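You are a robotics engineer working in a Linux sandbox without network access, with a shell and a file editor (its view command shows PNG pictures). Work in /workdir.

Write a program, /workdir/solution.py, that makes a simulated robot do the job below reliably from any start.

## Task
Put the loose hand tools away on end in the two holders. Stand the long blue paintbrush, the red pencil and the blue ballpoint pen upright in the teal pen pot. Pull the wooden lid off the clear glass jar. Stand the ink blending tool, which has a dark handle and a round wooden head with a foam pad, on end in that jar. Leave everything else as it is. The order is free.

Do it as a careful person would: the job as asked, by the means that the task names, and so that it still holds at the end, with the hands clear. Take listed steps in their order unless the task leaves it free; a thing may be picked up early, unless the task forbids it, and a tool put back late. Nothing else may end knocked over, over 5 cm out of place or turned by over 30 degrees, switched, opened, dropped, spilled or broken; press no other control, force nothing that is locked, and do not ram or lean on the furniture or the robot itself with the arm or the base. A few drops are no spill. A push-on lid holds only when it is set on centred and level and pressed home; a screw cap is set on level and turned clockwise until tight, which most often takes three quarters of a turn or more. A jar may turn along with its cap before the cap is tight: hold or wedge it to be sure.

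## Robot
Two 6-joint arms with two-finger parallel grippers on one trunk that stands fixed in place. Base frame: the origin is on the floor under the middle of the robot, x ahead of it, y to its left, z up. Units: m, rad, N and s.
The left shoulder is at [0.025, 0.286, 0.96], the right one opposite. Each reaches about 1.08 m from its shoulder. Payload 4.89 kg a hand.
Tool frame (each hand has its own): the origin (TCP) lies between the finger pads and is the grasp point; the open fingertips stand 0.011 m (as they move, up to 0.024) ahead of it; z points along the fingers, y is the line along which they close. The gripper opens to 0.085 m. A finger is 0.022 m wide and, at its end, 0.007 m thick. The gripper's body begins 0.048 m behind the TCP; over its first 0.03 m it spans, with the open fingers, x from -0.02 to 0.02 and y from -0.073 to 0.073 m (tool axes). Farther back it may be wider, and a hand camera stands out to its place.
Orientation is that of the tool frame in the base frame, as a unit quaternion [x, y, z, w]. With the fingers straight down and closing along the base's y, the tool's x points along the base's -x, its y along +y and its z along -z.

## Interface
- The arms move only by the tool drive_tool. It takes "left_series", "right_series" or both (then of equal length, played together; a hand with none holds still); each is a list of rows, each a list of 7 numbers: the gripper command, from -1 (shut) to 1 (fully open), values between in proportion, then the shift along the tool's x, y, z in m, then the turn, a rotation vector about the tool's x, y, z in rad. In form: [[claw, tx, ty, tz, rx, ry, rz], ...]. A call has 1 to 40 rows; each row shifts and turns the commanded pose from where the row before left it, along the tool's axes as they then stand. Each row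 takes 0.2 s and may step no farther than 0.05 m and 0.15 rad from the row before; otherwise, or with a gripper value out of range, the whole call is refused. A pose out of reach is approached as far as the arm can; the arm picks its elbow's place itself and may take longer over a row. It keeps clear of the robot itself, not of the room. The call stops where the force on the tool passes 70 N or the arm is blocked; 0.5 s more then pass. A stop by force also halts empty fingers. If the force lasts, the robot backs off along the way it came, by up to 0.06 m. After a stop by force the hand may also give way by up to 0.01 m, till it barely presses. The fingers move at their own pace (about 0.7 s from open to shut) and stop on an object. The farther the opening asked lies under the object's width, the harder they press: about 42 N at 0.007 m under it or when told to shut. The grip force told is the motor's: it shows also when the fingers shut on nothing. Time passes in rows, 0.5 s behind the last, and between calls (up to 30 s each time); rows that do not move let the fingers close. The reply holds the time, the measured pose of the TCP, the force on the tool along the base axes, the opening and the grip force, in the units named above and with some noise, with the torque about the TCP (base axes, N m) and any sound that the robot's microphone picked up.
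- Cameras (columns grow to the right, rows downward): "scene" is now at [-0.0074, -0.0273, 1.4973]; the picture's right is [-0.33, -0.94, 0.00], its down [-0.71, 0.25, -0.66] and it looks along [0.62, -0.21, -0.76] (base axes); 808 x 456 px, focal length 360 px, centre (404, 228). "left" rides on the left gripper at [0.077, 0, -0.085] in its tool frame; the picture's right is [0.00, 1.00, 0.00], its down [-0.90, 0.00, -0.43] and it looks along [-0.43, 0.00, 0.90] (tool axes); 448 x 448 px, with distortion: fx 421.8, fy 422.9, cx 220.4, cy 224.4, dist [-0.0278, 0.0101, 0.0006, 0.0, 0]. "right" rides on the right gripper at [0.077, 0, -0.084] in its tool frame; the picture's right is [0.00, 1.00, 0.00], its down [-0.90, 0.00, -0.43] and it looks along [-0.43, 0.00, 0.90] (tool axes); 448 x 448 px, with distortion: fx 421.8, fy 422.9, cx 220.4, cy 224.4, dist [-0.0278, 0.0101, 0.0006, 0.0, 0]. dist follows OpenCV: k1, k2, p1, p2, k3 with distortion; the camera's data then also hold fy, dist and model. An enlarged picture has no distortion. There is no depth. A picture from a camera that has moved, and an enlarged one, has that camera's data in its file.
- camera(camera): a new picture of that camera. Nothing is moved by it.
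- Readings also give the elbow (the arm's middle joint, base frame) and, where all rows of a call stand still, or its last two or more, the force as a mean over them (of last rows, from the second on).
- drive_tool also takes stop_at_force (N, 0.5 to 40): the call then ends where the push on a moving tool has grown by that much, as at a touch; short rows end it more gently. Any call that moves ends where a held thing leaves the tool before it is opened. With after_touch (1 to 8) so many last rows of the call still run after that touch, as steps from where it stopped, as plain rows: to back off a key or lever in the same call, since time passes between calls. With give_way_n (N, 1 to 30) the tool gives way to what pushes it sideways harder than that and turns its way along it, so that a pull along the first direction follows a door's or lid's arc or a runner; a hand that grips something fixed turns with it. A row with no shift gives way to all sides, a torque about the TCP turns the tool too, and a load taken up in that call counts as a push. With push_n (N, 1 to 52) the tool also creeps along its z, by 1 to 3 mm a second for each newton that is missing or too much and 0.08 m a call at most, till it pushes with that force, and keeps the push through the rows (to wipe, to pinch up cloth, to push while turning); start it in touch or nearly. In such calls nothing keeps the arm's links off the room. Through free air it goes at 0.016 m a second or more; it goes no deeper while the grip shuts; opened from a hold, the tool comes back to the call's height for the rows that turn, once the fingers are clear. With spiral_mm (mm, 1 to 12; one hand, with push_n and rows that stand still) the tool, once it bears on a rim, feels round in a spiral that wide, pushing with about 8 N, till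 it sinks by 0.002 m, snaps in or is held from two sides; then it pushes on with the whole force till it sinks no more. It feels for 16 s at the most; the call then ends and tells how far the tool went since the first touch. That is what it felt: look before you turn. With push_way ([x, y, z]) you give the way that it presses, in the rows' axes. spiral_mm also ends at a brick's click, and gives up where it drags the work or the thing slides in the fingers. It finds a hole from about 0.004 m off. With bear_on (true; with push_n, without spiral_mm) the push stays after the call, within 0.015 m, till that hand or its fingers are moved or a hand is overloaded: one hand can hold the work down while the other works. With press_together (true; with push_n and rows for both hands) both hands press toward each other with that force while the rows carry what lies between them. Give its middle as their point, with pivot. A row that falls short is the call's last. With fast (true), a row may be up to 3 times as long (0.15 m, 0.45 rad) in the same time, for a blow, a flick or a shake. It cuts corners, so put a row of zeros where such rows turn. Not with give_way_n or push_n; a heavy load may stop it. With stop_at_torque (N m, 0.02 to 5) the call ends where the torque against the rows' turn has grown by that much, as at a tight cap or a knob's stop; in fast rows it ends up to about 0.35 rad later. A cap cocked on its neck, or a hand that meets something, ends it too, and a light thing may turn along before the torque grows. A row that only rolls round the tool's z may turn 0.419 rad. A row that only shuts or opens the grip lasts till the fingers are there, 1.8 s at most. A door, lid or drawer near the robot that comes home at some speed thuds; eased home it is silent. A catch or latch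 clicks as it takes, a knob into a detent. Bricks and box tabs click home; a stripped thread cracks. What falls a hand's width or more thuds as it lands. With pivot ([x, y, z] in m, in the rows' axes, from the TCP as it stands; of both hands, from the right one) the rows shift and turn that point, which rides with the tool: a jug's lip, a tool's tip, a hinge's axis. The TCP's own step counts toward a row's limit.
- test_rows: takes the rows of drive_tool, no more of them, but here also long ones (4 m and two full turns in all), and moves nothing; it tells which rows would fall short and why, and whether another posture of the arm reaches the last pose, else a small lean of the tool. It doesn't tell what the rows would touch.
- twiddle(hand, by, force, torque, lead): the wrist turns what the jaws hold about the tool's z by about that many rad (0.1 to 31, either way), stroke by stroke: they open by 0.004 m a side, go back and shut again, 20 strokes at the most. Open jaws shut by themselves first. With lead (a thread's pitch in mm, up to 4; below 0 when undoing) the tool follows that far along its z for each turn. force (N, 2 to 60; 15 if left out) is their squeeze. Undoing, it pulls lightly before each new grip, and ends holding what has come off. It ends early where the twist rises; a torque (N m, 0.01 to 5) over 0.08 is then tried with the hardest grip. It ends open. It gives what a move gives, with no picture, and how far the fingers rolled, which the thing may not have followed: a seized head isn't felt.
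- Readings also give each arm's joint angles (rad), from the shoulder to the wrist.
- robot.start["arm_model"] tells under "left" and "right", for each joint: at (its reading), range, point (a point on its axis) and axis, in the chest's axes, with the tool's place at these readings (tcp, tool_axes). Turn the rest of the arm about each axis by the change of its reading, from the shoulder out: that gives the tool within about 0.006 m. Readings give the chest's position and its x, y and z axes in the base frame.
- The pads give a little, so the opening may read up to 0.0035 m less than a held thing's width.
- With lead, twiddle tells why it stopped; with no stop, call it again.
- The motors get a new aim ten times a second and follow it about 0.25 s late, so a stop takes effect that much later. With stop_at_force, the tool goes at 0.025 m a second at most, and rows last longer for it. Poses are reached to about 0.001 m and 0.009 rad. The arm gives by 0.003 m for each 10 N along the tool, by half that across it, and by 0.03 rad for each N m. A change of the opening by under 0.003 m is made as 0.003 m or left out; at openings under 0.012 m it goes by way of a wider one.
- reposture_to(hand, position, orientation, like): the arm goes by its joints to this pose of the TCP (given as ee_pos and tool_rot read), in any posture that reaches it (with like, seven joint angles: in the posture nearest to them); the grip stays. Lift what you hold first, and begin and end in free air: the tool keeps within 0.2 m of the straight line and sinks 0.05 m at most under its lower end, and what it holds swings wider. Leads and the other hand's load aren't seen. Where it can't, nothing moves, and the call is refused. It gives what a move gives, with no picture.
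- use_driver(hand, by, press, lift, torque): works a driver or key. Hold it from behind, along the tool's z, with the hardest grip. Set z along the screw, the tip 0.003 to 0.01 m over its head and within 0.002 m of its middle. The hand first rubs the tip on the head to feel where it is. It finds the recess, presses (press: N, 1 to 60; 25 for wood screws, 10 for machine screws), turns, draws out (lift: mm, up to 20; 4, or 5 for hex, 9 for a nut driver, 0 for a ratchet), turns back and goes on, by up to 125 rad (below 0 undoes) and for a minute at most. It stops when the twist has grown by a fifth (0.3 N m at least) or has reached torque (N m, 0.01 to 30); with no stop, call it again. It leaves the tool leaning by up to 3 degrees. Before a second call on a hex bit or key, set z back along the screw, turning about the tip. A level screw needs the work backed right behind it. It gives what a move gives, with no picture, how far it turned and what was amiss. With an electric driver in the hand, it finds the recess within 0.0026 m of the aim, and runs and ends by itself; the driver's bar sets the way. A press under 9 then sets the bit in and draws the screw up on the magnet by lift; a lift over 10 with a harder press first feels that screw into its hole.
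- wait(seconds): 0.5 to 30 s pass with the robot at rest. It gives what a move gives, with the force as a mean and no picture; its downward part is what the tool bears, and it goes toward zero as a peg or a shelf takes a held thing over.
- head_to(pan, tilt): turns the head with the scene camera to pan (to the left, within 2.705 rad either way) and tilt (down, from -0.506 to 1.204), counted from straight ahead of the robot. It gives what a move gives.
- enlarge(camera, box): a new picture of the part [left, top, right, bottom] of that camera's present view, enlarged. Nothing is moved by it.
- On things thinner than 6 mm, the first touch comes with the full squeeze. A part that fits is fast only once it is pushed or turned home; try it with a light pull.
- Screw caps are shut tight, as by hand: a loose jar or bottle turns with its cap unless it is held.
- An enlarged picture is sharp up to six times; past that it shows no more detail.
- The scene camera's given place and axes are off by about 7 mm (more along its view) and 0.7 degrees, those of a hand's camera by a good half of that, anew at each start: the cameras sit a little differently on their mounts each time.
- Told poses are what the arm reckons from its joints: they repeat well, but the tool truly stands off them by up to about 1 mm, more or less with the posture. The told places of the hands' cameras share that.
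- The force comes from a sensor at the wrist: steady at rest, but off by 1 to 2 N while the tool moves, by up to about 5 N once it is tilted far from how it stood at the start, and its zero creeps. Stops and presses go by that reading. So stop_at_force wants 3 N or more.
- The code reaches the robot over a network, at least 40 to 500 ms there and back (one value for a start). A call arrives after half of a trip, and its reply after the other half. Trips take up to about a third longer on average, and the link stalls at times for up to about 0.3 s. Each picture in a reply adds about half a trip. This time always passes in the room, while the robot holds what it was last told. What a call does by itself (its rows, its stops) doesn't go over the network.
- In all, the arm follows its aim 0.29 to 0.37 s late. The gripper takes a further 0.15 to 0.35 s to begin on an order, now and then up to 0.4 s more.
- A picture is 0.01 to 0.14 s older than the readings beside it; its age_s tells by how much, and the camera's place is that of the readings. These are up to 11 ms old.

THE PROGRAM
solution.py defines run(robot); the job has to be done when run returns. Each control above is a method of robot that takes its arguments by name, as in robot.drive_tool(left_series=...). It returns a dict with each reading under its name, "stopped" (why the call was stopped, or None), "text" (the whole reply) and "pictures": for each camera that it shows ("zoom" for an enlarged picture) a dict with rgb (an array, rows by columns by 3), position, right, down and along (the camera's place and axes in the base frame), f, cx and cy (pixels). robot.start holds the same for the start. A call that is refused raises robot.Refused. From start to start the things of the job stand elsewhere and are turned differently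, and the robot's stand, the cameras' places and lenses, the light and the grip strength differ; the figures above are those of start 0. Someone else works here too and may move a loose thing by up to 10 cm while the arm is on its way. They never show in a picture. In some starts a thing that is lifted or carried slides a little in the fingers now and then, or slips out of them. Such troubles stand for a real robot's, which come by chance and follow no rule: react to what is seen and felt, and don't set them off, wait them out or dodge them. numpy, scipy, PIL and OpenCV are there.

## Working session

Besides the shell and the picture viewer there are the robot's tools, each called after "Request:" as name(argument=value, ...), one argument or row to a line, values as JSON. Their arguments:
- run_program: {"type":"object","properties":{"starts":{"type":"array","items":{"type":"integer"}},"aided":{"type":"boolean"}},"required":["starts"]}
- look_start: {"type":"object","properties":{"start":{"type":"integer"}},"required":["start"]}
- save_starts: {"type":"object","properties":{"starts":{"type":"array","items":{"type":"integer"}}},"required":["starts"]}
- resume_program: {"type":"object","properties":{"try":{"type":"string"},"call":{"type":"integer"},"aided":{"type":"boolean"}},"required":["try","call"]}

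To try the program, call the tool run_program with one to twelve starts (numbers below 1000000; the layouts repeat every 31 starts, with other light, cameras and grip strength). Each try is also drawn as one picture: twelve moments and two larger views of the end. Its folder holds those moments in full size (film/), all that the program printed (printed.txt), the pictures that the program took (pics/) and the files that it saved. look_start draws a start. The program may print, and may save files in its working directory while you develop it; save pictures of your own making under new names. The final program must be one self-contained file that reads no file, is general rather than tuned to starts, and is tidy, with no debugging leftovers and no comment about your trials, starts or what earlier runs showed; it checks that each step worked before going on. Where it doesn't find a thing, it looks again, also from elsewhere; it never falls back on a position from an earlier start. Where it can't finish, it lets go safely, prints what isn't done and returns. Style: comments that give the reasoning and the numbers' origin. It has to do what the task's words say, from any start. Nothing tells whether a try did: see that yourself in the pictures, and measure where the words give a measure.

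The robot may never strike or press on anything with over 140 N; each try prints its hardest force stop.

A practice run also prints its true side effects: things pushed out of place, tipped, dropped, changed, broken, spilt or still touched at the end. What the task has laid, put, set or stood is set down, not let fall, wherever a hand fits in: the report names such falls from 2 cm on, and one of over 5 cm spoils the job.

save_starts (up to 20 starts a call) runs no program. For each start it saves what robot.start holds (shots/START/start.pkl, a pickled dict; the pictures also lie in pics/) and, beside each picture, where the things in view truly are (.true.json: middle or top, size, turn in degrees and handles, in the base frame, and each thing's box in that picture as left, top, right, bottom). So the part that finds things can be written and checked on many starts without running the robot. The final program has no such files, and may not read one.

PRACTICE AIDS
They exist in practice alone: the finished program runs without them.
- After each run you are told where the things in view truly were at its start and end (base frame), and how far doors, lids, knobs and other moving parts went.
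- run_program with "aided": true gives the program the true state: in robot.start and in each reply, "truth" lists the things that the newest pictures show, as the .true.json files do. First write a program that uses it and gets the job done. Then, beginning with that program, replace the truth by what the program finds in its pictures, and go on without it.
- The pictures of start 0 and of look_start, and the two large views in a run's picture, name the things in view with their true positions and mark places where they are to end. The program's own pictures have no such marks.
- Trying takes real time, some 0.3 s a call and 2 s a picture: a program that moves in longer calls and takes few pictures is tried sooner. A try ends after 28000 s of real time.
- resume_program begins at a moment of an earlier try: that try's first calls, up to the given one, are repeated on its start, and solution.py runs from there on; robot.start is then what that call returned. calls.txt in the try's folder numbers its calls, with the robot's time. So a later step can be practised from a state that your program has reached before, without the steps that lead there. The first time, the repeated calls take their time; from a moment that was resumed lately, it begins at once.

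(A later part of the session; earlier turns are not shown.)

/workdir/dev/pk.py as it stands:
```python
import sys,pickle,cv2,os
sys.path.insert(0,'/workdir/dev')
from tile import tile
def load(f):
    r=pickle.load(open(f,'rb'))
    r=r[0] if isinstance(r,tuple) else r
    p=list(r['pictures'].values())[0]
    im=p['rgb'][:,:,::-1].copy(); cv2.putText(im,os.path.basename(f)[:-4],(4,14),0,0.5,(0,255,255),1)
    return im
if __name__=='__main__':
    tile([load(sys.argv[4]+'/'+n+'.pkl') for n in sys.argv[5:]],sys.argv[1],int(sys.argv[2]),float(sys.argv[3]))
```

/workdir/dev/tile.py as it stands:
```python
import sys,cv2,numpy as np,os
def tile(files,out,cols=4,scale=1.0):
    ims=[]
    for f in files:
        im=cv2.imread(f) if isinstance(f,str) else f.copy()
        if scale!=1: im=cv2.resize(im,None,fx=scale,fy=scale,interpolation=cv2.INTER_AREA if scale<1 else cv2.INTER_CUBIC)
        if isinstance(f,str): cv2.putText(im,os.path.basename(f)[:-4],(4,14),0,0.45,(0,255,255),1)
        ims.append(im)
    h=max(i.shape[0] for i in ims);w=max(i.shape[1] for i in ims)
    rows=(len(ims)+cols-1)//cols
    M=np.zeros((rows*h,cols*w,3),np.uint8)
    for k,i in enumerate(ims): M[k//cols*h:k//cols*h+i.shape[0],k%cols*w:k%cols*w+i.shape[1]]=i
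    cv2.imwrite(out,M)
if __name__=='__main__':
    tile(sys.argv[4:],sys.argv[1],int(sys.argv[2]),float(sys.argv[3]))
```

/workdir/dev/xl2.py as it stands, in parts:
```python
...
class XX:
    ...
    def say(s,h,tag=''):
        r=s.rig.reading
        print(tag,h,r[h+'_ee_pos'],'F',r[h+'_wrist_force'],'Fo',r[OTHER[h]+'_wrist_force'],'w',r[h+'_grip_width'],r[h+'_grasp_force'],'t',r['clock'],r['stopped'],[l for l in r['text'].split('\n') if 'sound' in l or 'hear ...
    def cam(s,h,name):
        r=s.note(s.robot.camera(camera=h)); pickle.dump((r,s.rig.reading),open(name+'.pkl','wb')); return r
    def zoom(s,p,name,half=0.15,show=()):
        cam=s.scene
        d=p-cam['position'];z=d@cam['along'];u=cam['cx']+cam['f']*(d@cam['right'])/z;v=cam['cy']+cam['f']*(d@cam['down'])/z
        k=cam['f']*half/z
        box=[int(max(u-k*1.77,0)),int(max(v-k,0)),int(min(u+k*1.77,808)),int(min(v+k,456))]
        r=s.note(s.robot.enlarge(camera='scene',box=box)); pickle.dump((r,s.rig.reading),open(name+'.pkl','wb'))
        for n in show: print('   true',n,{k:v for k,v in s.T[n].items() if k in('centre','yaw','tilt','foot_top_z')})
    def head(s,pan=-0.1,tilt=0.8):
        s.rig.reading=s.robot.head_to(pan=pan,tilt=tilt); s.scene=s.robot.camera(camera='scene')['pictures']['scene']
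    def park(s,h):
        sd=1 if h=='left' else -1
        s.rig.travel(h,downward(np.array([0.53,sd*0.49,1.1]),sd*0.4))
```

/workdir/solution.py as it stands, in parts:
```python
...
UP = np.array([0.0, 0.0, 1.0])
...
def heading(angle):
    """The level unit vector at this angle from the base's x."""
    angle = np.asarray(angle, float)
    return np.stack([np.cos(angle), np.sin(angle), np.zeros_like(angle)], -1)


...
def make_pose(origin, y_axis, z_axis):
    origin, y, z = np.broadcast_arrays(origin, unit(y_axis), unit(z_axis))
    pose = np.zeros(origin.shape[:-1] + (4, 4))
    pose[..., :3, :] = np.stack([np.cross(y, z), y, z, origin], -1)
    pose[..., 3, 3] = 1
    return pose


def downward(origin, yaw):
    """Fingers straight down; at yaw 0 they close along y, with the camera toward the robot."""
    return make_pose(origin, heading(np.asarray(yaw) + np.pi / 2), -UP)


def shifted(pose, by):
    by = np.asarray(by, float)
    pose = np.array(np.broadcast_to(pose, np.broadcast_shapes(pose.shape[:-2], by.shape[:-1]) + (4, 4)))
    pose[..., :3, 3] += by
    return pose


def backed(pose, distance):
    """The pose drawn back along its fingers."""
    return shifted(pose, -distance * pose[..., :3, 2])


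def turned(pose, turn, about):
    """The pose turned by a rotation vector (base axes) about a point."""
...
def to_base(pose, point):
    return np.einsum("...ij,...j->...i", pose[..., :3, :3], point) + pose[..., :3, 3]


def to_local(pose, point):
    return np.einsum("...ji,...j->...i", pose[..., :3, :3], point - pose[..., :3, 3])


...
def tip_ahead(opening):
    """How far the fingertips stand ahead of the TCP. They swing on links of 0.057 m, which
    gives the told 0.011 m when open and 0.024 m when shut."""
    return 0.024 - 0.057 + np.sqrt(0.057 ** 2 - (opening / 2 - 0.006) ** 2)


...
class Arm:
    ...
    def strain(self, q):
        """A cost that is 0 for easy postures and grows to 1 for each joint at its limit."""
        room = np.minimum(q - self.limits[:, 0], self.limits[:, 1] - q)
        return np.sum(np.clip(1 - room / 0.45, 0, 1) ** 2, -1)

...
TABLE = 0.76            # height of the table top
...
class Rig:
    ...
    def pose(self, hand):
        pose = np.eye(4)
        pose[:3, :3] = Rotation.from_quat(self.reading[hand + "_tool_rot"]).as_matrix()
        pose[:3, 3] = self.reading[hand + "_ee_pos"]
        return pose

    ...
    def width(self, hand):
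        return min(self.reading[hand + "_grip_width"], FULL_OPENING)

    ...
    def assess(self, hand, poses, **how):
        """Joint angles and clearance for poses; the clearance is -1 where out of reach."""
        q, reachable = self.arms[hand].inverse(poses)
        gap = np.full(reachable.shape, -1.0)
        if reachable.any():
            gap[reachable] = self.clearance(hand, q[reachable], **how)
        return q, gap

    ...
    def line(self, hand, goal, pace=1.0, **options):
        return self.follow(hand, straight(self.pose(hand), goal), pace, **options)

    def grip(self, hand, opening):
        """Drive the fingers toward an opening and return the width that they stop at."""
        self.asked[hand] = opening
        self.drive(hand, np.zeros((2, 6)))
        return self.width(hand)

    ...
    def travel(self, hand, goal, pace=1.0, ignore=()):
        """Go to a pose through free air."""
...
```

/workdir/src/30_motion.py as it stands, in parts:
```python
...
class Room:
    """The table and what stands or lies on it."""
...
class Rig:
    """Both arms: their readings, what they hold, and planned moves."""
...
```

View /workdir/view/a.png

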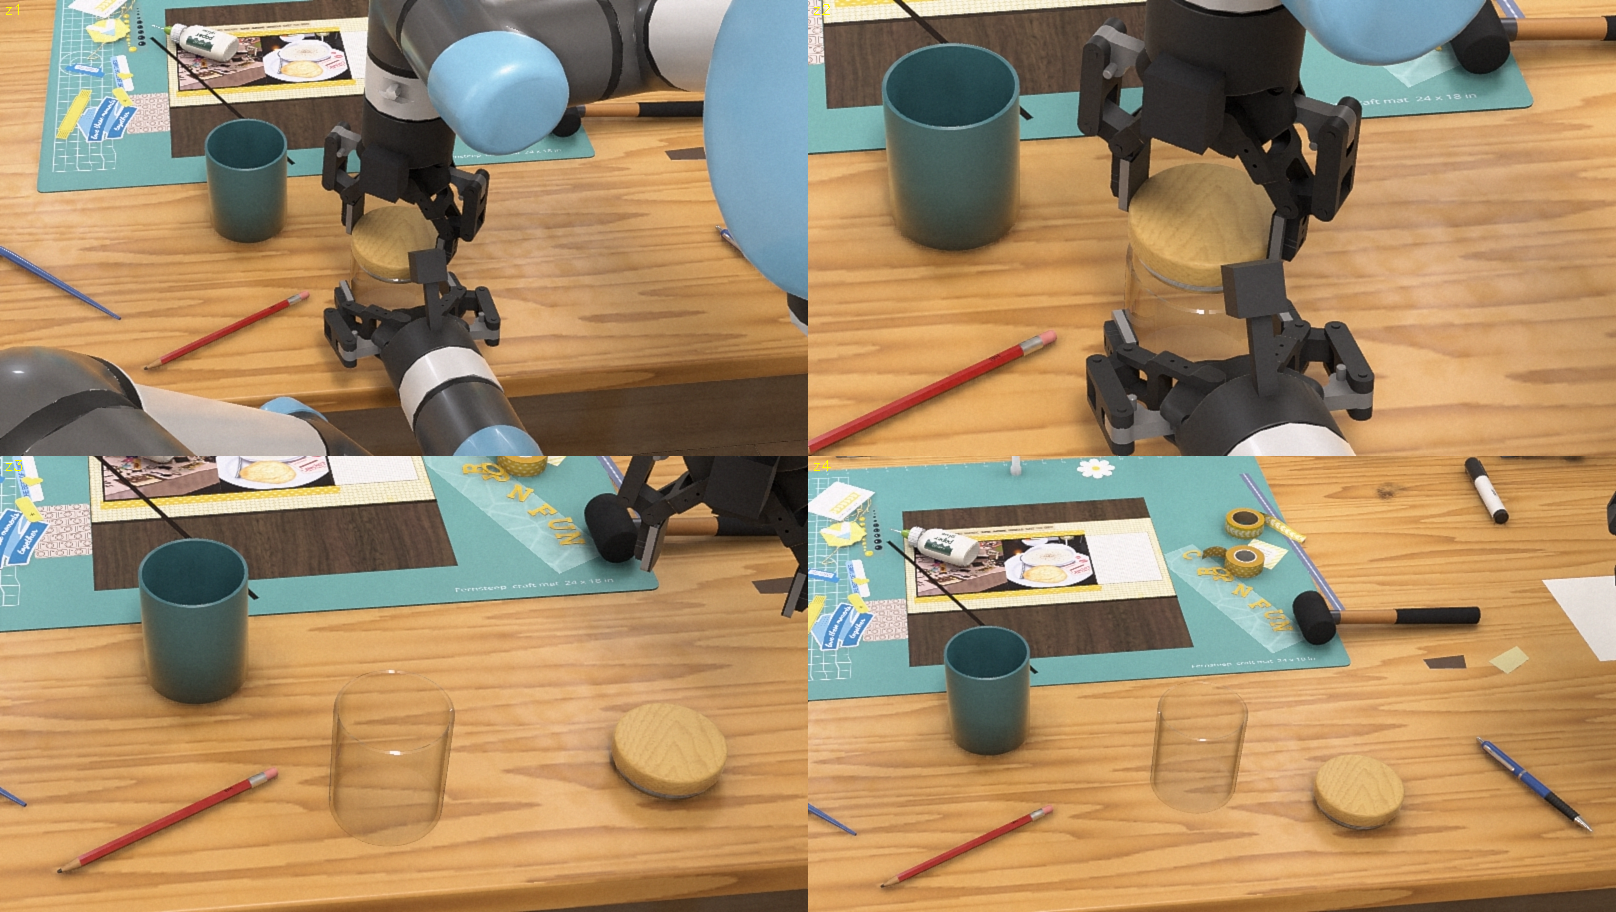

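View /workdir/view/b.png

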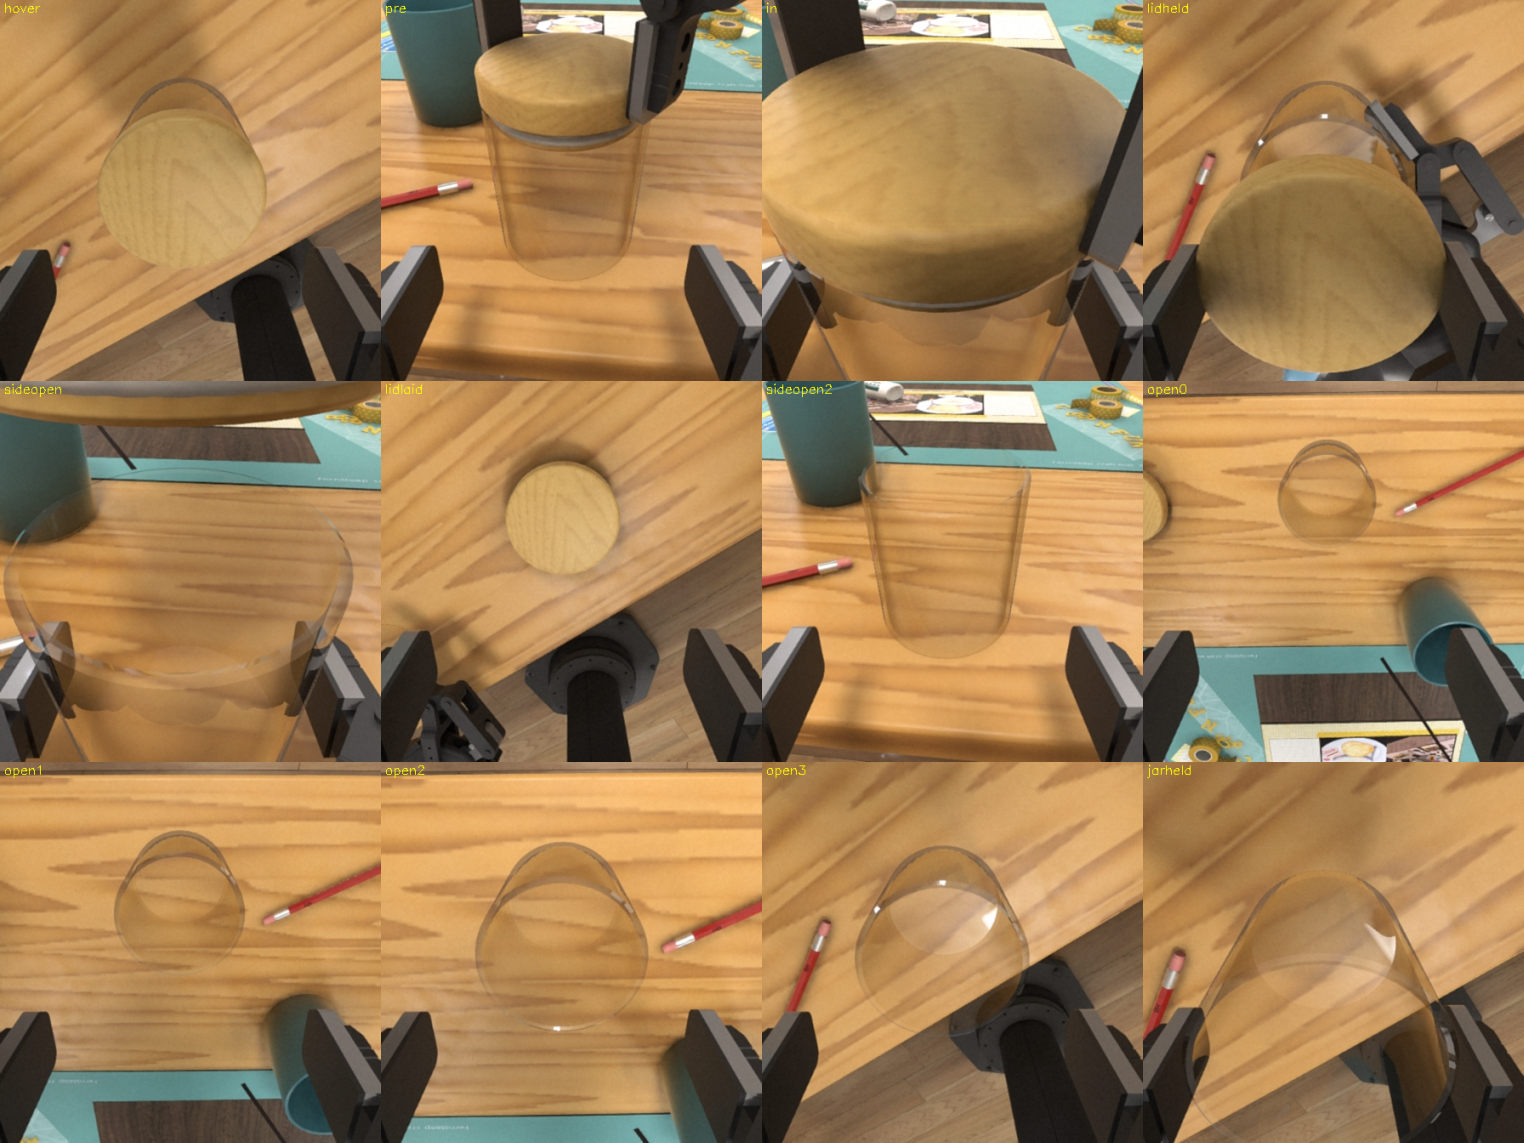

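```bash
cd /workdir
cat > dev/x3.py <<'E'
def pick_pose(point,a,t,flip,w):
    z=-np.cos(t)*UP-np.sin(t)*a; y=flip*np.cross(UP,a)
    low=np.cos(t)*a-np.sin(t)*UP
    corner=np.array([point[0],point[1],TABLE+0.001])
    if t==0: return make_pose(corner-tip_ahead(w)*z,y,z)
    h=point[2]-TABLE-0.001
    # contact point lies u behind the tip and v from the low edge
    u=v=h/(np.cos(t)+np.sin(t))
    return make_pose(point+u*z+v*low-tip_ahead(w)*z-0.011*low,y,z)
def stand(P,foot_l,ax_l,foot,alpha):
    # pose with local axis ax_l up, closing direction at alpha
    y=heading(alpha); yl=np.array([0,1.,0])
    A=np.stack([np.cross(y,UP),y,UP],-1); B=np.stack([np.cross(yl,ax_l),yl,ax_l],-1)
    R=A@B.T
    return make_pose(foot-R@foot_l,R[:,1],R[:,2])
def run(robot):
    x=XX(robot); rig=x.rig
    x.park('left');x.park('right');x.head()
    pot=x.c('teal pen pot'); pot[2]=TABLE
    for name,h,L,g,sg,t,lean_az in (('pen','right',0.142,0.122,-1,0,0.0),('pencil','left',0.172,0.152,1,0.5,0.9),('art brush','left',0.225,0.175,1,0,-0.9)):
        c=x.c(name); a=sg*heading(np.radians(x.T[name]['yaw'])); foot=c-a*L/2
        best=None
        for flip in (1,-1):
            P=pick_pose(foot+g*a,a,t,flip,0.01)
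            q,gap=rig.assess(h,P[None],opening=0.03,low=True)
            if gap[0]<0.005: continue
            fl=to_local(P,foot); al=P[:3,:3].T@a
            for alpha in np.radians(np.arange(0,360,15)):
                S=stand(P,fl,al,pot+0.004*UP,alpha); Ln=turned(S,0.3*np.cross(UP,heading(lean_az)),pot+0.004*UP)
                q,gp=rig.assess(h,np.array([S,shifted(S,0.12*UP),Ln,backed(Ln,0.05)]),opening=0.01)
                cost=rig.arms[h].strain(q).max()-20*min(gp.min(),0.03)
                if gp.min()>0.002 and (best is None or cost<best[0]): best=(cost,P,S,Ln,fl,al,gp,alpha)
        cost,P,S,Ln,fl,al,gp,alpha=best; print(name,cost,gp,fl,al,alpha)
        rig.asked[h]=0.03
        rig.travel(h,shifted(P,0.05*UP)); x.cam(h,name[-3:]+'hover')
        rig.line(h,shifted(P,0.006*UP),0.3,stop_at_force=6)
        print(rig.line(h,shifted(P,-0.005*UP),0.025,stop_at_force=5)); x.say(h,'touch'); print('   below plan',rig.pose(h)[2,3]-P[2,3])
        rig.line(h,P,0.1); x.say(h,'at')
        rig.grip(h,0); x.say(h,'grip')
        rig.load[h]=np.array([[*(fl+s*al),0.006] for s in np.linspace(0,L,12)])
        rig.line(h,shifted(P,0.04*UP),0.4); x.cam(h,name[-3:]+'held')
        rig.travel(h,shifted(S,0.12*UP),0.7); x.say(h,'above'); x.cam(h,name[-3:]+'above')
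        x.zoom(pot+0.18*UP,name[-3:]+'z0',0.2,[name]); print('   expect',to_base(rig.pose(h),fl+al*L/2))
        rig.load[h]=np.zeros((0,4))
        rig.line(h,shifted(S,0.01*UP),0.4,stop_at_force=5)
        print(rig.line(h,shifted(S,-0.006*UP),0.025,stop_at_force=4)); x.say(h,'floor'); print('   below plan',rig.pose(h)[2,3]-S[2,3])
        S=shifted(rig.pose(h),0.001*UP)
        Ln=turned(S,0.3*np.cross(UP,heading(lean_az)),to_base(S,fl))
        print(rig.line(h,Ln,0.3,stop_at_force=5)); x.say(h,'lean')
        rig.grip(h,0.035); x.say(h,'open')
        rig.line(h,shifted(backed(Ln,0.06),0.01*UP),0.4); x.cam(h,name[-3:]+'after')
        rig.line(h,shifted(rig.pose(h),0.12*UP),0.6); x.room.cans['pot']=(pot,0.07,L)
        x.park(h); x.room.cans['pot']=(pot,0.04,0.098)
        x.zoom(pot+0.1*UP,name[-3:]+'z1',0.14,['pen','pencil','art brush'])
    x.room.cans['pot']=(pot,0.1,0.23)
    # ink tool: turn it, lay it down, take it by the bulb
    n='ink blending tool'; h='left'; c=x.c(n); a=np.array([1.,0,0])
    P=downward(np.array([c[0]-0.021,c[1],TABLE+0.005+tip_ahead(0.032)]),0)
    rig.asked[h]=0.055; rig.travel(h,shifted(P,0.06*UP)); rig.line(h,P,0.3); rig.grip(h,0); x.say(h,'head')
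    rig.line(h,shifted(P,0.04*UP),0.4); x.cam(h,'inkheld')
    yaw=np.radians(-120)
    Q=downward(np.array([0.68,0.27,P[2,3]]),yaw)
    rig.travel(h,shifted(Q,0.03*UP),0.7); rig.line(h,shifted(Q,0.0005*UP),0.2); x.say(h,'laid'); rig.grip(h,0.055); rig.line(h,shifted(Q,0.06*UP),0.4)
    x.cam(h,'inklaid'); print(x.T[n])
    c=x.c(n); a=heading(yaw); bulb=c+0.0295*a; bulb[2]=TABLE+0.0105
    for flip in (1,-1):
        P=pick_pose(bulb,a,np.radians(60),flip,0.021); q,gap=rig.assess(h,P[None],opening=0.04,low=True); print(q,gap)
        if gap[0]>0: break
    rig.asked[h]=0.04; rig.travel(h,shifted(P,0.05*UP)); x.cam(h,'inkhover'); print(rig.line(h,P,0.3,stop_at_force=5)); rig.grip(h,0); x.say(h,'bulb')
    ax=np.cos(0.087)*a-np.sin(0.087)*UP; foot=bulb-0.069*ax; fl=to_local(P,foot); al=P[:3,:3].T@ax
    rig.line(h,shifted(P,0.06*UP),0.4); x.cam(h,'inkheld2'); print(x.T[n])
    spot=np.array([0.66,0.2,TABLE])
    for alpha in np.radians(np.arange(0,360,15)+90):
        S=stand(P,fl,al,spot,alpha)
        if rig.assess(h,S[None],opening=0.02)[1][0]>0.01: break
    rig.travel(h,shifted(S,0.05*UP),0.7); x.cam(h,'inkabove'); x.zoom(spot+0.1*UP,'inkz',0.12,[n]);print('   expect',to_base(rig.pose(h),fl+al*0.0395))
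    rig.line(h,shifted(S,0.008*UP),0.3); print(rig.line(h,shifted(S,-0.008*UP),0.025,stop_at_force=4)); x.say(h,'floor'); print('   below plan',rig.pose(h)[2,3]-S[2,3])
    rig.grip(h,0.03); rig.line(h,shifted(S,0.07*UP),0.3); x.cam(h,'inkafter'); print(x.T[n])
E
cat src/[0-3]*.py dev/xl2.py dev/x3.py > solution.py
```

```text
(no output)
```

Request:
run_program(
  starts=[0],
  aided=true,
)

```text
start 0: the program crashed; ended at 6 s after 4 calls; force stops 0; side effects: none; picture: runs/006_start0/film.png
truly, at the start (base frame, m): art brush middle [0.757, 0.169, 0.765], turned 50.0 degrees; teal pen pot middle [0.813, -0.047, 0.809], turned 179.0 degrees; pencil middle [0.659, -0.019, 0.764], turned 116.0 degrees; pen middle [0.683, -0.549, 0.765], turned -156.0 degrees; glass storage jar middle [0.718, -0.233, 0.807], turned -22.0 degrees; ink blending tool middle [0.744, 0.31, 0.775], turned -90.0 degrees; lid middle [0.718, -0.233, 0.857], turned -22.0 degrees
truly, at the end (base frame, m): art brush middle [0.757, 0.169, 0.765], turned 50.0 degrees; teal pen pot middle [0.813, -0.047, 0.809], turned 179.0 degrees; pencil middle [0.659, -0.019, 0.764], turned 116.0 degrees; pen middle [0.683, -0.549, 0.765], turned -156.0 degrees; glass storage jar middle [0.718, -0.233, 0.807], turned -22.0 degrees; ink blending tool middle [0.744, 0.31, 0.775], turned -90.0 degrees; lid middle [0.718, -0.233, 0.857], turned -22.0 degrees
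Traceback (most recent call last):
  File "solution.py", line 511, in run
    cost,P,S,Ln,fl,al,gp,alpha=best; print(name,cost,gp,fl,al,alpha)
    ^^^^^^^^^^^^^^^^^^^^^^^^^^
TypeError: cannot unpack non-iterable NoneType object
```

```bash
cd /workdir; ls src dev runs; cat > dev/t2.py <<'E'
import pickle,glob
exec(''.join(open(f).read() for f in sorted(glob.glob('src/[0123]*.py'))))
exec(open('dev/x3.py').read())
np.set_printoptions(precision=3,suppress=True)
class R: start=pickle.load(open('shots/0/start.pkl','rb'))
room=Room();room.edge=0.56;rig=Rig(R,room)
pot=np.array([0.813,-0.047,TABLE]); room.cans['pot']=(pot,0.04,0.098); room.cans['jar']=(np.array([0.718,-0.233,0]),0.04,0.11)
h='right';L=0.142;g=0.122
c=np.array([0.683,-0.549,0.765]);a=-heading(np.radians(-156));foot=c-a*L/2
for t in (0,0.3,0.6):
  for flip in (1,-1):
    P=pick_pose(foot+g*a,a,t,flip,0.01)
    q,gap=rig.assess(h,P[None],opening=0.03,low=True,other=False); print('t',t,'flip',flip,q,gap)
    fl=to_local(P,foot); al=P[:3,:3].T@a
    for alpha in np.radians(np.arange(0,360,15)):
        S=stand(P,fl,al,pot+0.004*UP,alpha); Ln=turned(S,0.3*np.cross(UP,heading(0)),pot+0.004*UP)
        q,gp=rig.assess(h,np.array([S,shifted(S,0.12*UP),Ln,backed(Ln,0.05)]),opening=0.01,other=False)
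        if gp.max()>-1: print('  ',int(np.degrees(alpha)),S[:3,2],gp)
E
python3 dev/t2.py
```

```text
dev:
mont.py
pk.py
rect0.py
summ.py
t1.py
t_arm.py
tile.py
x1.py
x2.py
x3.py
xl2.py
xlib.py

runs:
003_start0
004_start0
005_start0
006_start0

src:
00_head.py
10_geometry.py
20_arm.py
30_motion.py
t 0 flip 1 [[-0.359  0.693  1.602  2.295  1.571 -0.778]] [0.066]
   59 [ 0.866 -0.5    0.   ] [-0.035  0.073  0.011  0.023]
   75 [ 0.966 -0.259  0.   ] [-0.035  0.073  0.011  0.025]
   90 [ 1. -0.  0.] [-0.032  0.043  0.012  0.027]
   105 [0.966 0.259 0.   ] [-0.035  0.037  0.011  0.025]
   119 [0.866 0.5   0.   ] [-0.035  0.041  0.011  0.023]
   135 [0.707 0.707 0.   ] [-0.035  0.009 -0.019 -0.002]
   150 [0.5   0.866 0.   ] [-0.035 -0.02  -0.042 -0.02 ]
t 0 flip -1 [[-0.359  0.693  1.602  2.295  1.571  2.364]] [0.066]
   239 [ 0.866 -0.5    0.   ] [-1.    -1.     0.011  0.023]
t 0.3 flip 1 [[-0.29   0.792  1.367  1.928  1.764 -0.687]] [0.065]
   29 [ 0.478 -0.827 -0.296] [ 0.01   0.11   0.004 -1.   ]
   45 [ 0.676 -0.676 -0.296] [0.01  0.11  0.004 0.029]
   59 [ 0.827 -0.478 -0.296] [0.01  0.11  0.005 0.031]
   75 [ 0.923 -0.247 -0.296] [0.01  0.11  0.006 0.034]
   90 [ 0.955 -0.    -0.296] [0.01  0.101 0.007 0.035]
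   105 [ 0.923  0.247 -0.296] [0.01  0.1   0.006 0.034]
   119 [ 0.827  0.478 -0.296] [0.01  0.088 0.005 0.031]
   135 [ 0.676  0.676 -0.296] [ 0.01   0.07   0.004 -0.007]
   150 [ 0.478  0.827 -0.296] [-0.002  0.062 -0.002 -0.025]
   165 [ 0.247  0.923 -0.296] [-0.003  0.065  0.003  0.007]
   180 [ 0.     0.955 -0.296] [0.01  0.08  0.003 0.028]
   195 [-0.247  0.923 -0.296] [ 0.01   0.104 -1.    -1.   ]
t 0.3 flip -1 [[-0.29   0.792  1.367  1.928  1.764  2.455]] [0.065]
   0 [ 0.     0.955 -0.296] [0.01  0.13  0.003 0.028]
   14 [-0.247  0.923 -0.296] [ 0.01  0.13 -1.   -1.  ]
   210 [ 0.478 -0.827 -0.296] [ 0.01   0.13   0.004 -1.   ]
   225 [ 0.676 -0.676 -0.296] [0.01  0.13  0.004 0.029]
   239 [ 0.827 -0.478 -0.296] [0.01  0.13  0.005 0.031]
   255 [ 0.923 -0.247 -0.296] [0.01  0.118 0.006 0.034]
   270 [ 0.955 -0.    -0.296] [-1.    -1.     0.007  0.035]
   315 [ 0.676  0.676 -0.296] [ 0.01   0.086 -1.     0.029]
   330 [ 0.478  0.827 -0.296] [-0.002  0.075 -0.002  0.028]
   345 [ 0.247  0.923 -0.296] [-0.003  0.095  0.003  0.028]
t 0.6 flip 1 [[-0.231  0.96   1.056  1.518  1.919 -0.56 ]] [0.057]
   29 [ 0.413 -0.715 -0.565] [ 0.012  0.132 -1.    -1.   ]
   45 [ 0.584 -0.584 -0.565] [0.012 0.132 0.007 0.043]
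   59 [ 0.715 -0.413 -0.565] [0.012 0.132 0.008 0.046]
   75 [ 0.797 -0.214 -0.565] [0.012 0.132 0.009 0.048]
   90 [ 0.825 -0.    -0.565] [0.012 0.132 0.01  0.049]
   105 [ 0.797  0.214 -0.565] [0.012 0.132 0.009 0.048]
   119 [ 0.715  0.413 -0.565] [0.012 0.121 0.008 0.046]
   135 [ 0.584  0.584 -0.565] [0.012 0.107 0.007 0.042]
   150 [ 0.413  0.715 -0.565] [-0.005  0.102  0.006  0.031]
   165 [ 0.214  0.797 -0.565] [0.004 0.104 0.005 0.039]
   180 [ 0.     0.825 -0.565] [0.012 0.114 0.005 0.041]
   195 [-0.214  0.797 -0.565] [ 0.012  0.132 -1.    -1.   ]
   210 [-0.413  0.715 -0.565] [ 0.012 -1.    -1.    -1.   ]
t 0.6 flip -1 [[-0.231  0.96   1.056  1.518  1.919  2.581]] [0.032]
   0 [ 0.     0.825 -0.565] [0.012 0.132 0.005 0.041]
   14 [-0.214  0.797 -0.565] [ 0.012  0.132 -1.    -1.   ]
   29 [-0.413  0.715 -0.565] [ 0.012 -1.    -1.    -1.   ]
   210 [ 0.413 -0.715 -0.565] [ 0.012  0.132 -1.    -1.   ]
   225 [ 0.584 -0.584 -0.565] [0.012 0.132 0.007 0.043]
   239 [ 0.715 -0.413 -0.565] [0.012 0.132 0.008 0.046]
   255 [ 0.797 -0.214 -0.565] [0.012 0.132 0.009 0.048]
   270 [ 0.825 -0.    -0.565] [0.012 0.132 0.01  0.049]
   315 [ 0.584  0.584 -0.565] [0.012 0.132 0.007 0.043]
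   330 [ 0.413  0.715 -0.565] [0.012 0.132 0.006 0.041]
   345 [ 0.214  0.797 -0.565] [0.012 0.132 0.005 0.042]
```

```bash
cd /workdir; sed -i "s/0.122,-1,0,0.0)/0.122,-1,0.35,0.0)/; s/0.152,1,0.5,0.9)/0.152,1,0.7,0.9)/; s/0.225,0.175,1,0,-0.9)/0.225,0.18,1,0,-0.9)/" dev/x3.py; cat src/[0-3]*.py dev/xl2.py dev/x3.py > solution.py
```

```text
(no output)
```

Request:
run_program(
  starts=[0],
  aided=true,
)

```text
start 0: the program crashed; ended at 111 s after 53 calls; force stops 0; side effects: none; picture: runs/007_start0/film.png
truly, at the start (base frame, m): art brush middle [0.757, 0.169, 0.765], turned 50.0 degrees; teal pen pot middle [0.813, -0.047, 0.809], turned 179.0 degrees; pencil middle [0.659, -0.019, 0.764], turned 116.0 degrees; pen middle [0.683, -0.549, 0.765], turned -156.0 degrees; glass storage jar middle [0.718, -0.233, 0.807], turned -22.0 degrees; ink blending tool middle [0.744, 0.31, 0.775], turned -90.0 degrees; lid middle [0.718, -0.233, 0.857], turned -22.0 degrees
truly, at the end (base frame, m): art brush middle [0.892, 0.161, 0.765], turned 38.0 degrees; teal pen pot middle [0.812, -0.048, 0.809], turned 179.0 degrees; pencil middle [0.831, -0.026, 0.846], turned 52.0 degrees; pen middle [0.836, -0.048, 0.832], turned -175.0 degrees; glass storage jar middle [0.718, -0.233, 0.807], turned -22.0 degrees; ink blending tool middle [0.744, 0.31, 0.775], turned -90.0 degrees; blue banner die-cut middle [0.994, 0.104, 0.762], turned -90.0 degrees; yellow ticket die-cut middle [1.007, 0.14, 0.763], turned -90.0 degrees; beige camera print card middle [1.0, 0.056, 0.762], turned -90.0 degrees; yellow tab die-cut middle [1.033, 0.085, 0.763], turned -90.0 degrees; small yellow heart die-cut middle [1.075, 0.083, 0.763], turned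 -90.0 degrees; dark brown paper strip middle [1.024, -0.025, 0.763], its own corners [[1.154, 0.054, 0.762], [0.891, -0.099, 0.762], [0.894, -0.104, 0.762], [1.157, 0.05, 0.762]], 100% lying open; blue and white label middle [1.082, 0.087, 0.762], turned -90.0 degrees; blue file tab die-cut middle [1.092, 0.131, 0.762], turned -90.0 degrees; yellow twine middle [1.127, 0.119, 0.763]; bottom page margin middle [0.941, -0.121, 0.762], turned to 0.0 degrees (shut -150.0, open 150.0)
truly, parts that move: bottom page margin turns from -150 (shut) to 150 (open) degrees: 0 at the start, 0 to 0 on the way, 0 at the end; lower page margin turns from -150 (shut) to 150 (open) degrees: -0 at the start, -0 to -0 on the way, -0 at the end
tilt': 90, 'foot_top_z': [0.884, 1.056]}
   expect [ 0.8135 -0.0465  0.9698]
stopped in row 15 (left hand): the force on the tool changed by as much as was asked; the commanded pose now lies on the row's line, as far along as the tool got
floor left [0.7966, -0.0316, 0.9232] F [0.0, 2.5, 0.3] Fo [-0.1, 0.1, 0.0] w 0.0075 41.4 t 79.7 stopped in row 15 (left hand): the force on the tool changed by as much as was asked; the commanded pose now lies on the row's line, as far along as the tool got []
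   below plan -9.91280743688483e-05
None
lean left [0.8264, 0.0052, 0.9159] F [-1.0, 2.4, -0.8] Fo [0.1, 0.1, 0.2] w 0.0075 41.8 t 82.7 None []
open left [0.8264, 0.0052, 0.916] F [-1.0, 2.4, -0.6] Fo [0.4, 0.0, 0.1] w 0.0348 0.0 t 84.4 None []
   true pen {'centre': [0.836, -0.048, 0.832], 'yaw': -175.0, 'tilt': 74, 'foot_top_z': [0.763, 0.902]}
   true pencil {'centre': [0.831, -0.026, 0.846], 'yaw': 52.0, 'tilt': 92, 'foot_top_z': [0.764, 0.928]}
   true art brush {'centre': [0.757, 0.169, 0.765], 'yaw': 50.0, 'tilt': 0, 'foot_top_z': [0.76, 0.77]}
art brush -0.46778949434512607 [0.0234 0.1174 0.0348 0.0754] [ 0.18 -0.    0.02] [-1. -0.  0.] 1.5707963267948966
stopped in row 13 (left hand): the force on the tool changed by as much as was asked; the commanded pose now lies on the row's line, as far along as the tool got
touch left [0.8004, 0.221, 0.7836] F [-0.1, 0.0, 0.7] Fo [0.3, 0.0, 0.4] w 0.03 0.1 t 102.2 stopped in row 13 (left hand): the force on the tool changed by as much as was asked; the commanded pose now lies on the row's line, as far along as the tool got []
   below plan -0.0013912273951001142
at left [0.8005, 0.2209, 0.7847] F [0.0, -0.3, -0.3] Fo [0.4, 0.1, 0.1] w 0.03 0.2 t 103.7 None []
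grip left [0.8004, 0.221, 0.7846] F [0.2, 0.0, -0.3] Fo [0.6, 0.1, 0.1] w 0.0072 42.0 t 105.3 None []
Traceback (most recent call last):
  File "solution.py", line 520, in run
    rig.travel(h,shifted(S,0.12*UP),0.7); x.say(h,'above'); x.cam(h,name[-3:]+'above')
    ~~~~~~~~~~^^^^^^^^^^^^^^^^^^^^^^^^^^
  File "solution.py", line 437, in travel
    raise Trouble(f"the {hand} arm was stopped: {stopped}")
<run_path>.Trouble: the left arm was stopped: stopped in row 12 (left hand): the held thing left the tool; the commanded pose is now the measured one
```

```bash
cd /workdir; cut -c1-170 runs/007_start0/printed.txt | grep -v "^stopped\|^None" | head -32; tail -5 runs/007_start0/calls.txt | cut -c1-200; python3 dev/pk.py view/a.png 4 0.7 runs/007_start0 penhover penheld penabove penafter cilhover cilheld cilabove ushheld; python3 dev/pk.py view/b.png 2 0.7 runs/007_start0 penz0 penz1 cilz0 cilz1; python3 dev/tile.py view/c.png 1 1 view/a.png view/b.png
```

```text
pen -0.1407430370436053 [0.0102 0.1128 0.007  0.0373] [ 0.1067 -0.      0.0627] [-0.9394 -0.     -0.3429] 1.5707963267948966
touch right [0.7294, -0.5276, 0.7856] F [0.2, 0.2, 1.8] Fo [0.6, -0.1, -0.3] w 0.0303 0.2 t 14.9 stopped in row 13 (right hand): the force on the tool changed by as much 
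   below plan -0.0017085802446835663
at right [0.7295, -0.5288, 0.7869] F [0.4, -0.1, 0.8] Fo [0.9, -0.1, -0.3] w 0.0303 0.1 t 16.4 None []
grip right [0.7295, -0.5287, 0.7868] F [0.5, 0.0, 0.8] Fo [0.5, -0.2, 0.0] w 0.012 42.0 t 18.0 None []
above right [0.7882, -0.0466, 1.0036] F [1.2, 1.3, -3.1] Fo [-0.2, -0.2, 0.2] w 0.012 41.5 t 25.4 None []
   true pen {'centre': [0.81, -0.047, 0.953], 'yaw': -72.0, 'tilt': 90, 'foot_top_z': [0.882, 1.024]}
   expect [ 0.8107 -0.0469  0.9529]
floor right [0.7906, -0.0472, 0.8852] F [1.6, 1.1, -2.4] Fo [0.0, 0.2, 0.2] w 0.012 41.3 t 34.5 stopped in row 15 (right hand): the force on the tool changed by as much a
   below plan -0.0005541229477058485
lean right [0.8278, -0.0472, 0.8874] F [0.8, 0.8, -3.1] Fo [-0.1, 0.1, -0.2] w 0.012 41.2 t 37.2 None []
open right [0.8278, -0.047, 0.8874] F [0.4, 0.9, -2.8] Fo [-0.1, -0.2, 0.0] w 0.0357 0.1 t 39.0 None []
   true pen {'centre': [0.835, -0.047, 0.832], 'yaw': -176.0, 'tilt': 73, 'foot_top_z': [0.763, 0.901]}
   true pencil {'centre': [0.659, -0.019, 0.764], 'yaw': 116.0, 'tilt': 0, 'foot_top_z': [0.76, 0.768]}
   true art brush {'centre': [0.757, 0.169, 0.765], 'yaw': 50.0, 'tilt': 0, 'foot_top_z': [0.76, 0.77]}
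pencil -0.6 [0.0429 0.1629 0.0356 0.0742] [0.1074 0.     0.1198] [-0.7648 -0.     -0.6442] 0.7853981633974483
touch left [0.6274, 0.047, 0.7851] F [-0.1, 1.6, -0.4] Fo [-0.1, 0.3, -0.1] w 0.0303 0.2 t 57.4 stopped in row 12 (left hand): the force on the tool changed by as much as
   below plan -0.0013358973961223874
at left [0.6273, 0.0469, 0.7862] F [-0.3, 1.7, -1.5] Fo [-0.1, 0.2, -0.2] w 0.03 0.0 t 58.9 None []
grip left [0.6274, 0.0469, 0.7863] F [-0.2, 2.3, -1.2] Fo [-0.1, 0.0, 0.1] w 0.0075 42.0 t 60.7 None []
above left [0.7978, -0.0306, 1.0431] F [-0.2, 2.3, -1.3] Fo [0.1, 0.1, 0.0] w 0.0075 41.3 t 70.5 None []
   true pencil {'centre': [0.813, -0.047, 0.97], 'yaw': 60.0, 'tilt': 90, 'foot_top_z': [0.884, 1.056]}
   expect [ 0.8135 -0.0465  0.9698]
floor left [0.7966, -0.0316, 0.9232] F [0.0, 2.5, 0.3] Fo [-0.1, 0.1, 0.0] w 0.0075 41.4 t 79.7 stopped in row 15 (left hand): the force on the tool changed by as much as
   below plan -9.91280743688483e-05
lean left [0.8264, 0.0052, 0.9159] F [-1.0, 2.4, -0.8] Fo [0.1, 0.1, 0.2] w 0.0075 41.8 t 82.7 None []
open left [0.8264, 0.0052, 0.916] F [-1.0, 2.4, -0.6] Fo [0.4, 0.0, 0.1] w 0.0348 0.0 t 84.4 None []
   true pen {'centre': [0.836, -0.048, 0.832], 'yaw': -175.0, 'tilt': 74, 'foot_top_z': [0.763, 0.902]}
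   true pencil {'centre': [0.831, -0.026, 0.846], 'yaw': 52.0, 'tilt': 92, 'foot_top_z': [0.764, 0.928]}
   true art brush {'centre': [0.757, 0.169, 0.765], 'yaw': 50.0, 'tilt': 0, 'foot_top_z': [0.76, 0.77]}
art brush -0.46778949434512607 [0.0234 0.1174 0.0348 0.0754] [ 0.18 -0.    0.02] [-1. -0.  0.] 1.5707963267948966
touch left [0.8004, 0.221, 0.7836] F [-0.1, 0.0, 0.7] Fo [0.3, 0.0, 0.4] w 0.03 0.1 t 102.2 stopped in row 13 (left hand): the force on the tool changed by as much as was
49 103.7 s drive_tool
50 105.3 s drive_tool
51 107.0 s drive_tool
52 107.2 s camera
53 110.5 s drive_tool
```

View /workdir/view/c.png

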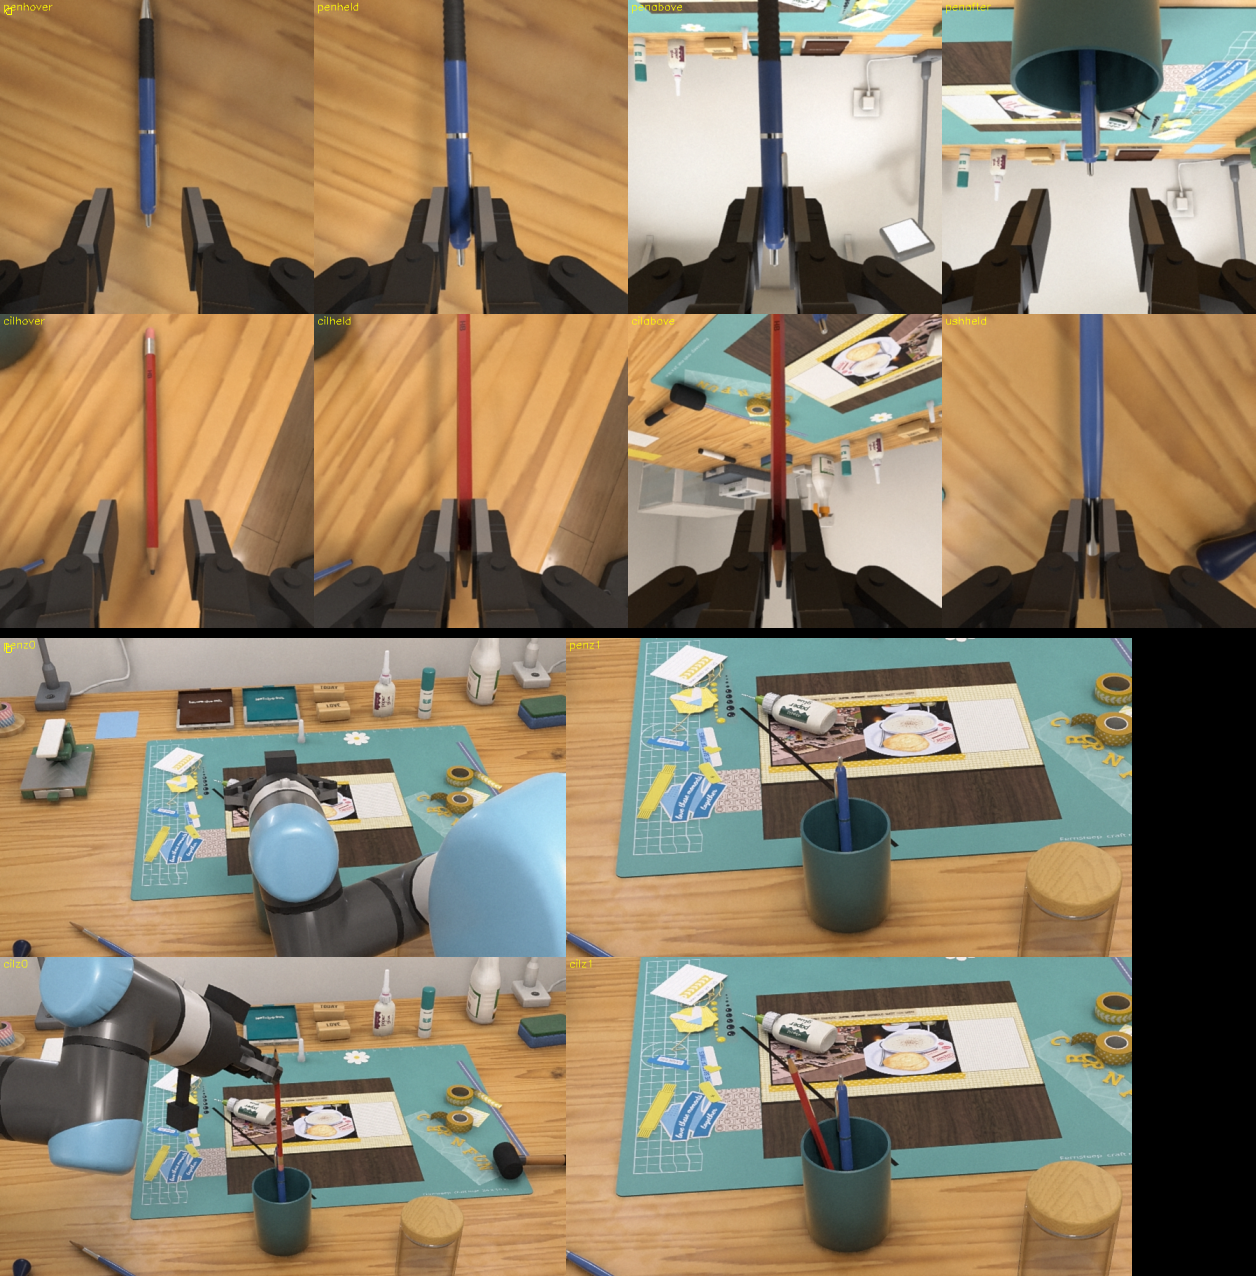

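```bash
cd /workdir
python3 - <<'E'
s=open('/workdir/dev/x3.py').read()
a=s.index("    for name,h,L,g,sg,t,lean_az"); b=s.index("    # ink tool")
new='''    name='art brush';h='left';L=0.225
    for g,t in ((0.18,0),(0.16,0),(0.145,0),(0.18,0.4),(0.16,0.4)):
        x.zoom(x.c(name),'b',0.2,[name])
        c=x.c(name); a=heading(np.radians(x.T[name]['yaw'])); foot=c-a*L/2
        P=pick_pose(foot+g*a,a,t,1,0.01)
        if rig.assess(h,P[None],opening=0.03,low=True)[1][0]<0: P=pick_pose(foot+g*a,a,t,-1,0.01)
        fl=to_local(P,foot); al=P[:3,:3].T@a
        rig.asked[h]=0.03
        rig.travel(h,shifted(P,0.03*UP)); rig.line(h,P,0.2); rig.grip(h,0); x.say(h,'grip %.3f %.1f'%(g,t))
        U=shifted(P,0.03*UP)
        for G in (U,shifted(U,[0,0.1,0]),turned(U,0.6*UP,U[:3,3]),turned(shifted(U,0.1*UP),0.6*np.cross(a,UP),U[:3,3]+0.1*UP),U):
            st=rig.line(h,G,0.8)
            if st: print(st); break
            x.cam(h,'c'); print('   off',(x.c(name)-to_base(rig.pose(h),fl+al*L/2))*1000,rig.width(h))
        rig.line(h,shifted(P,0.001*UP),0.2); rig.grip(h,0.03); rig.line(h,shifted(P,0.1*UP))
'''
open('/workdir/dev/x4.py','w').write(s[:a]+new+s[b:])
E
cat src/[0-3]*.py dev/xl2.py dev/x4.py > solution.py
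```

```text
(no output)
```

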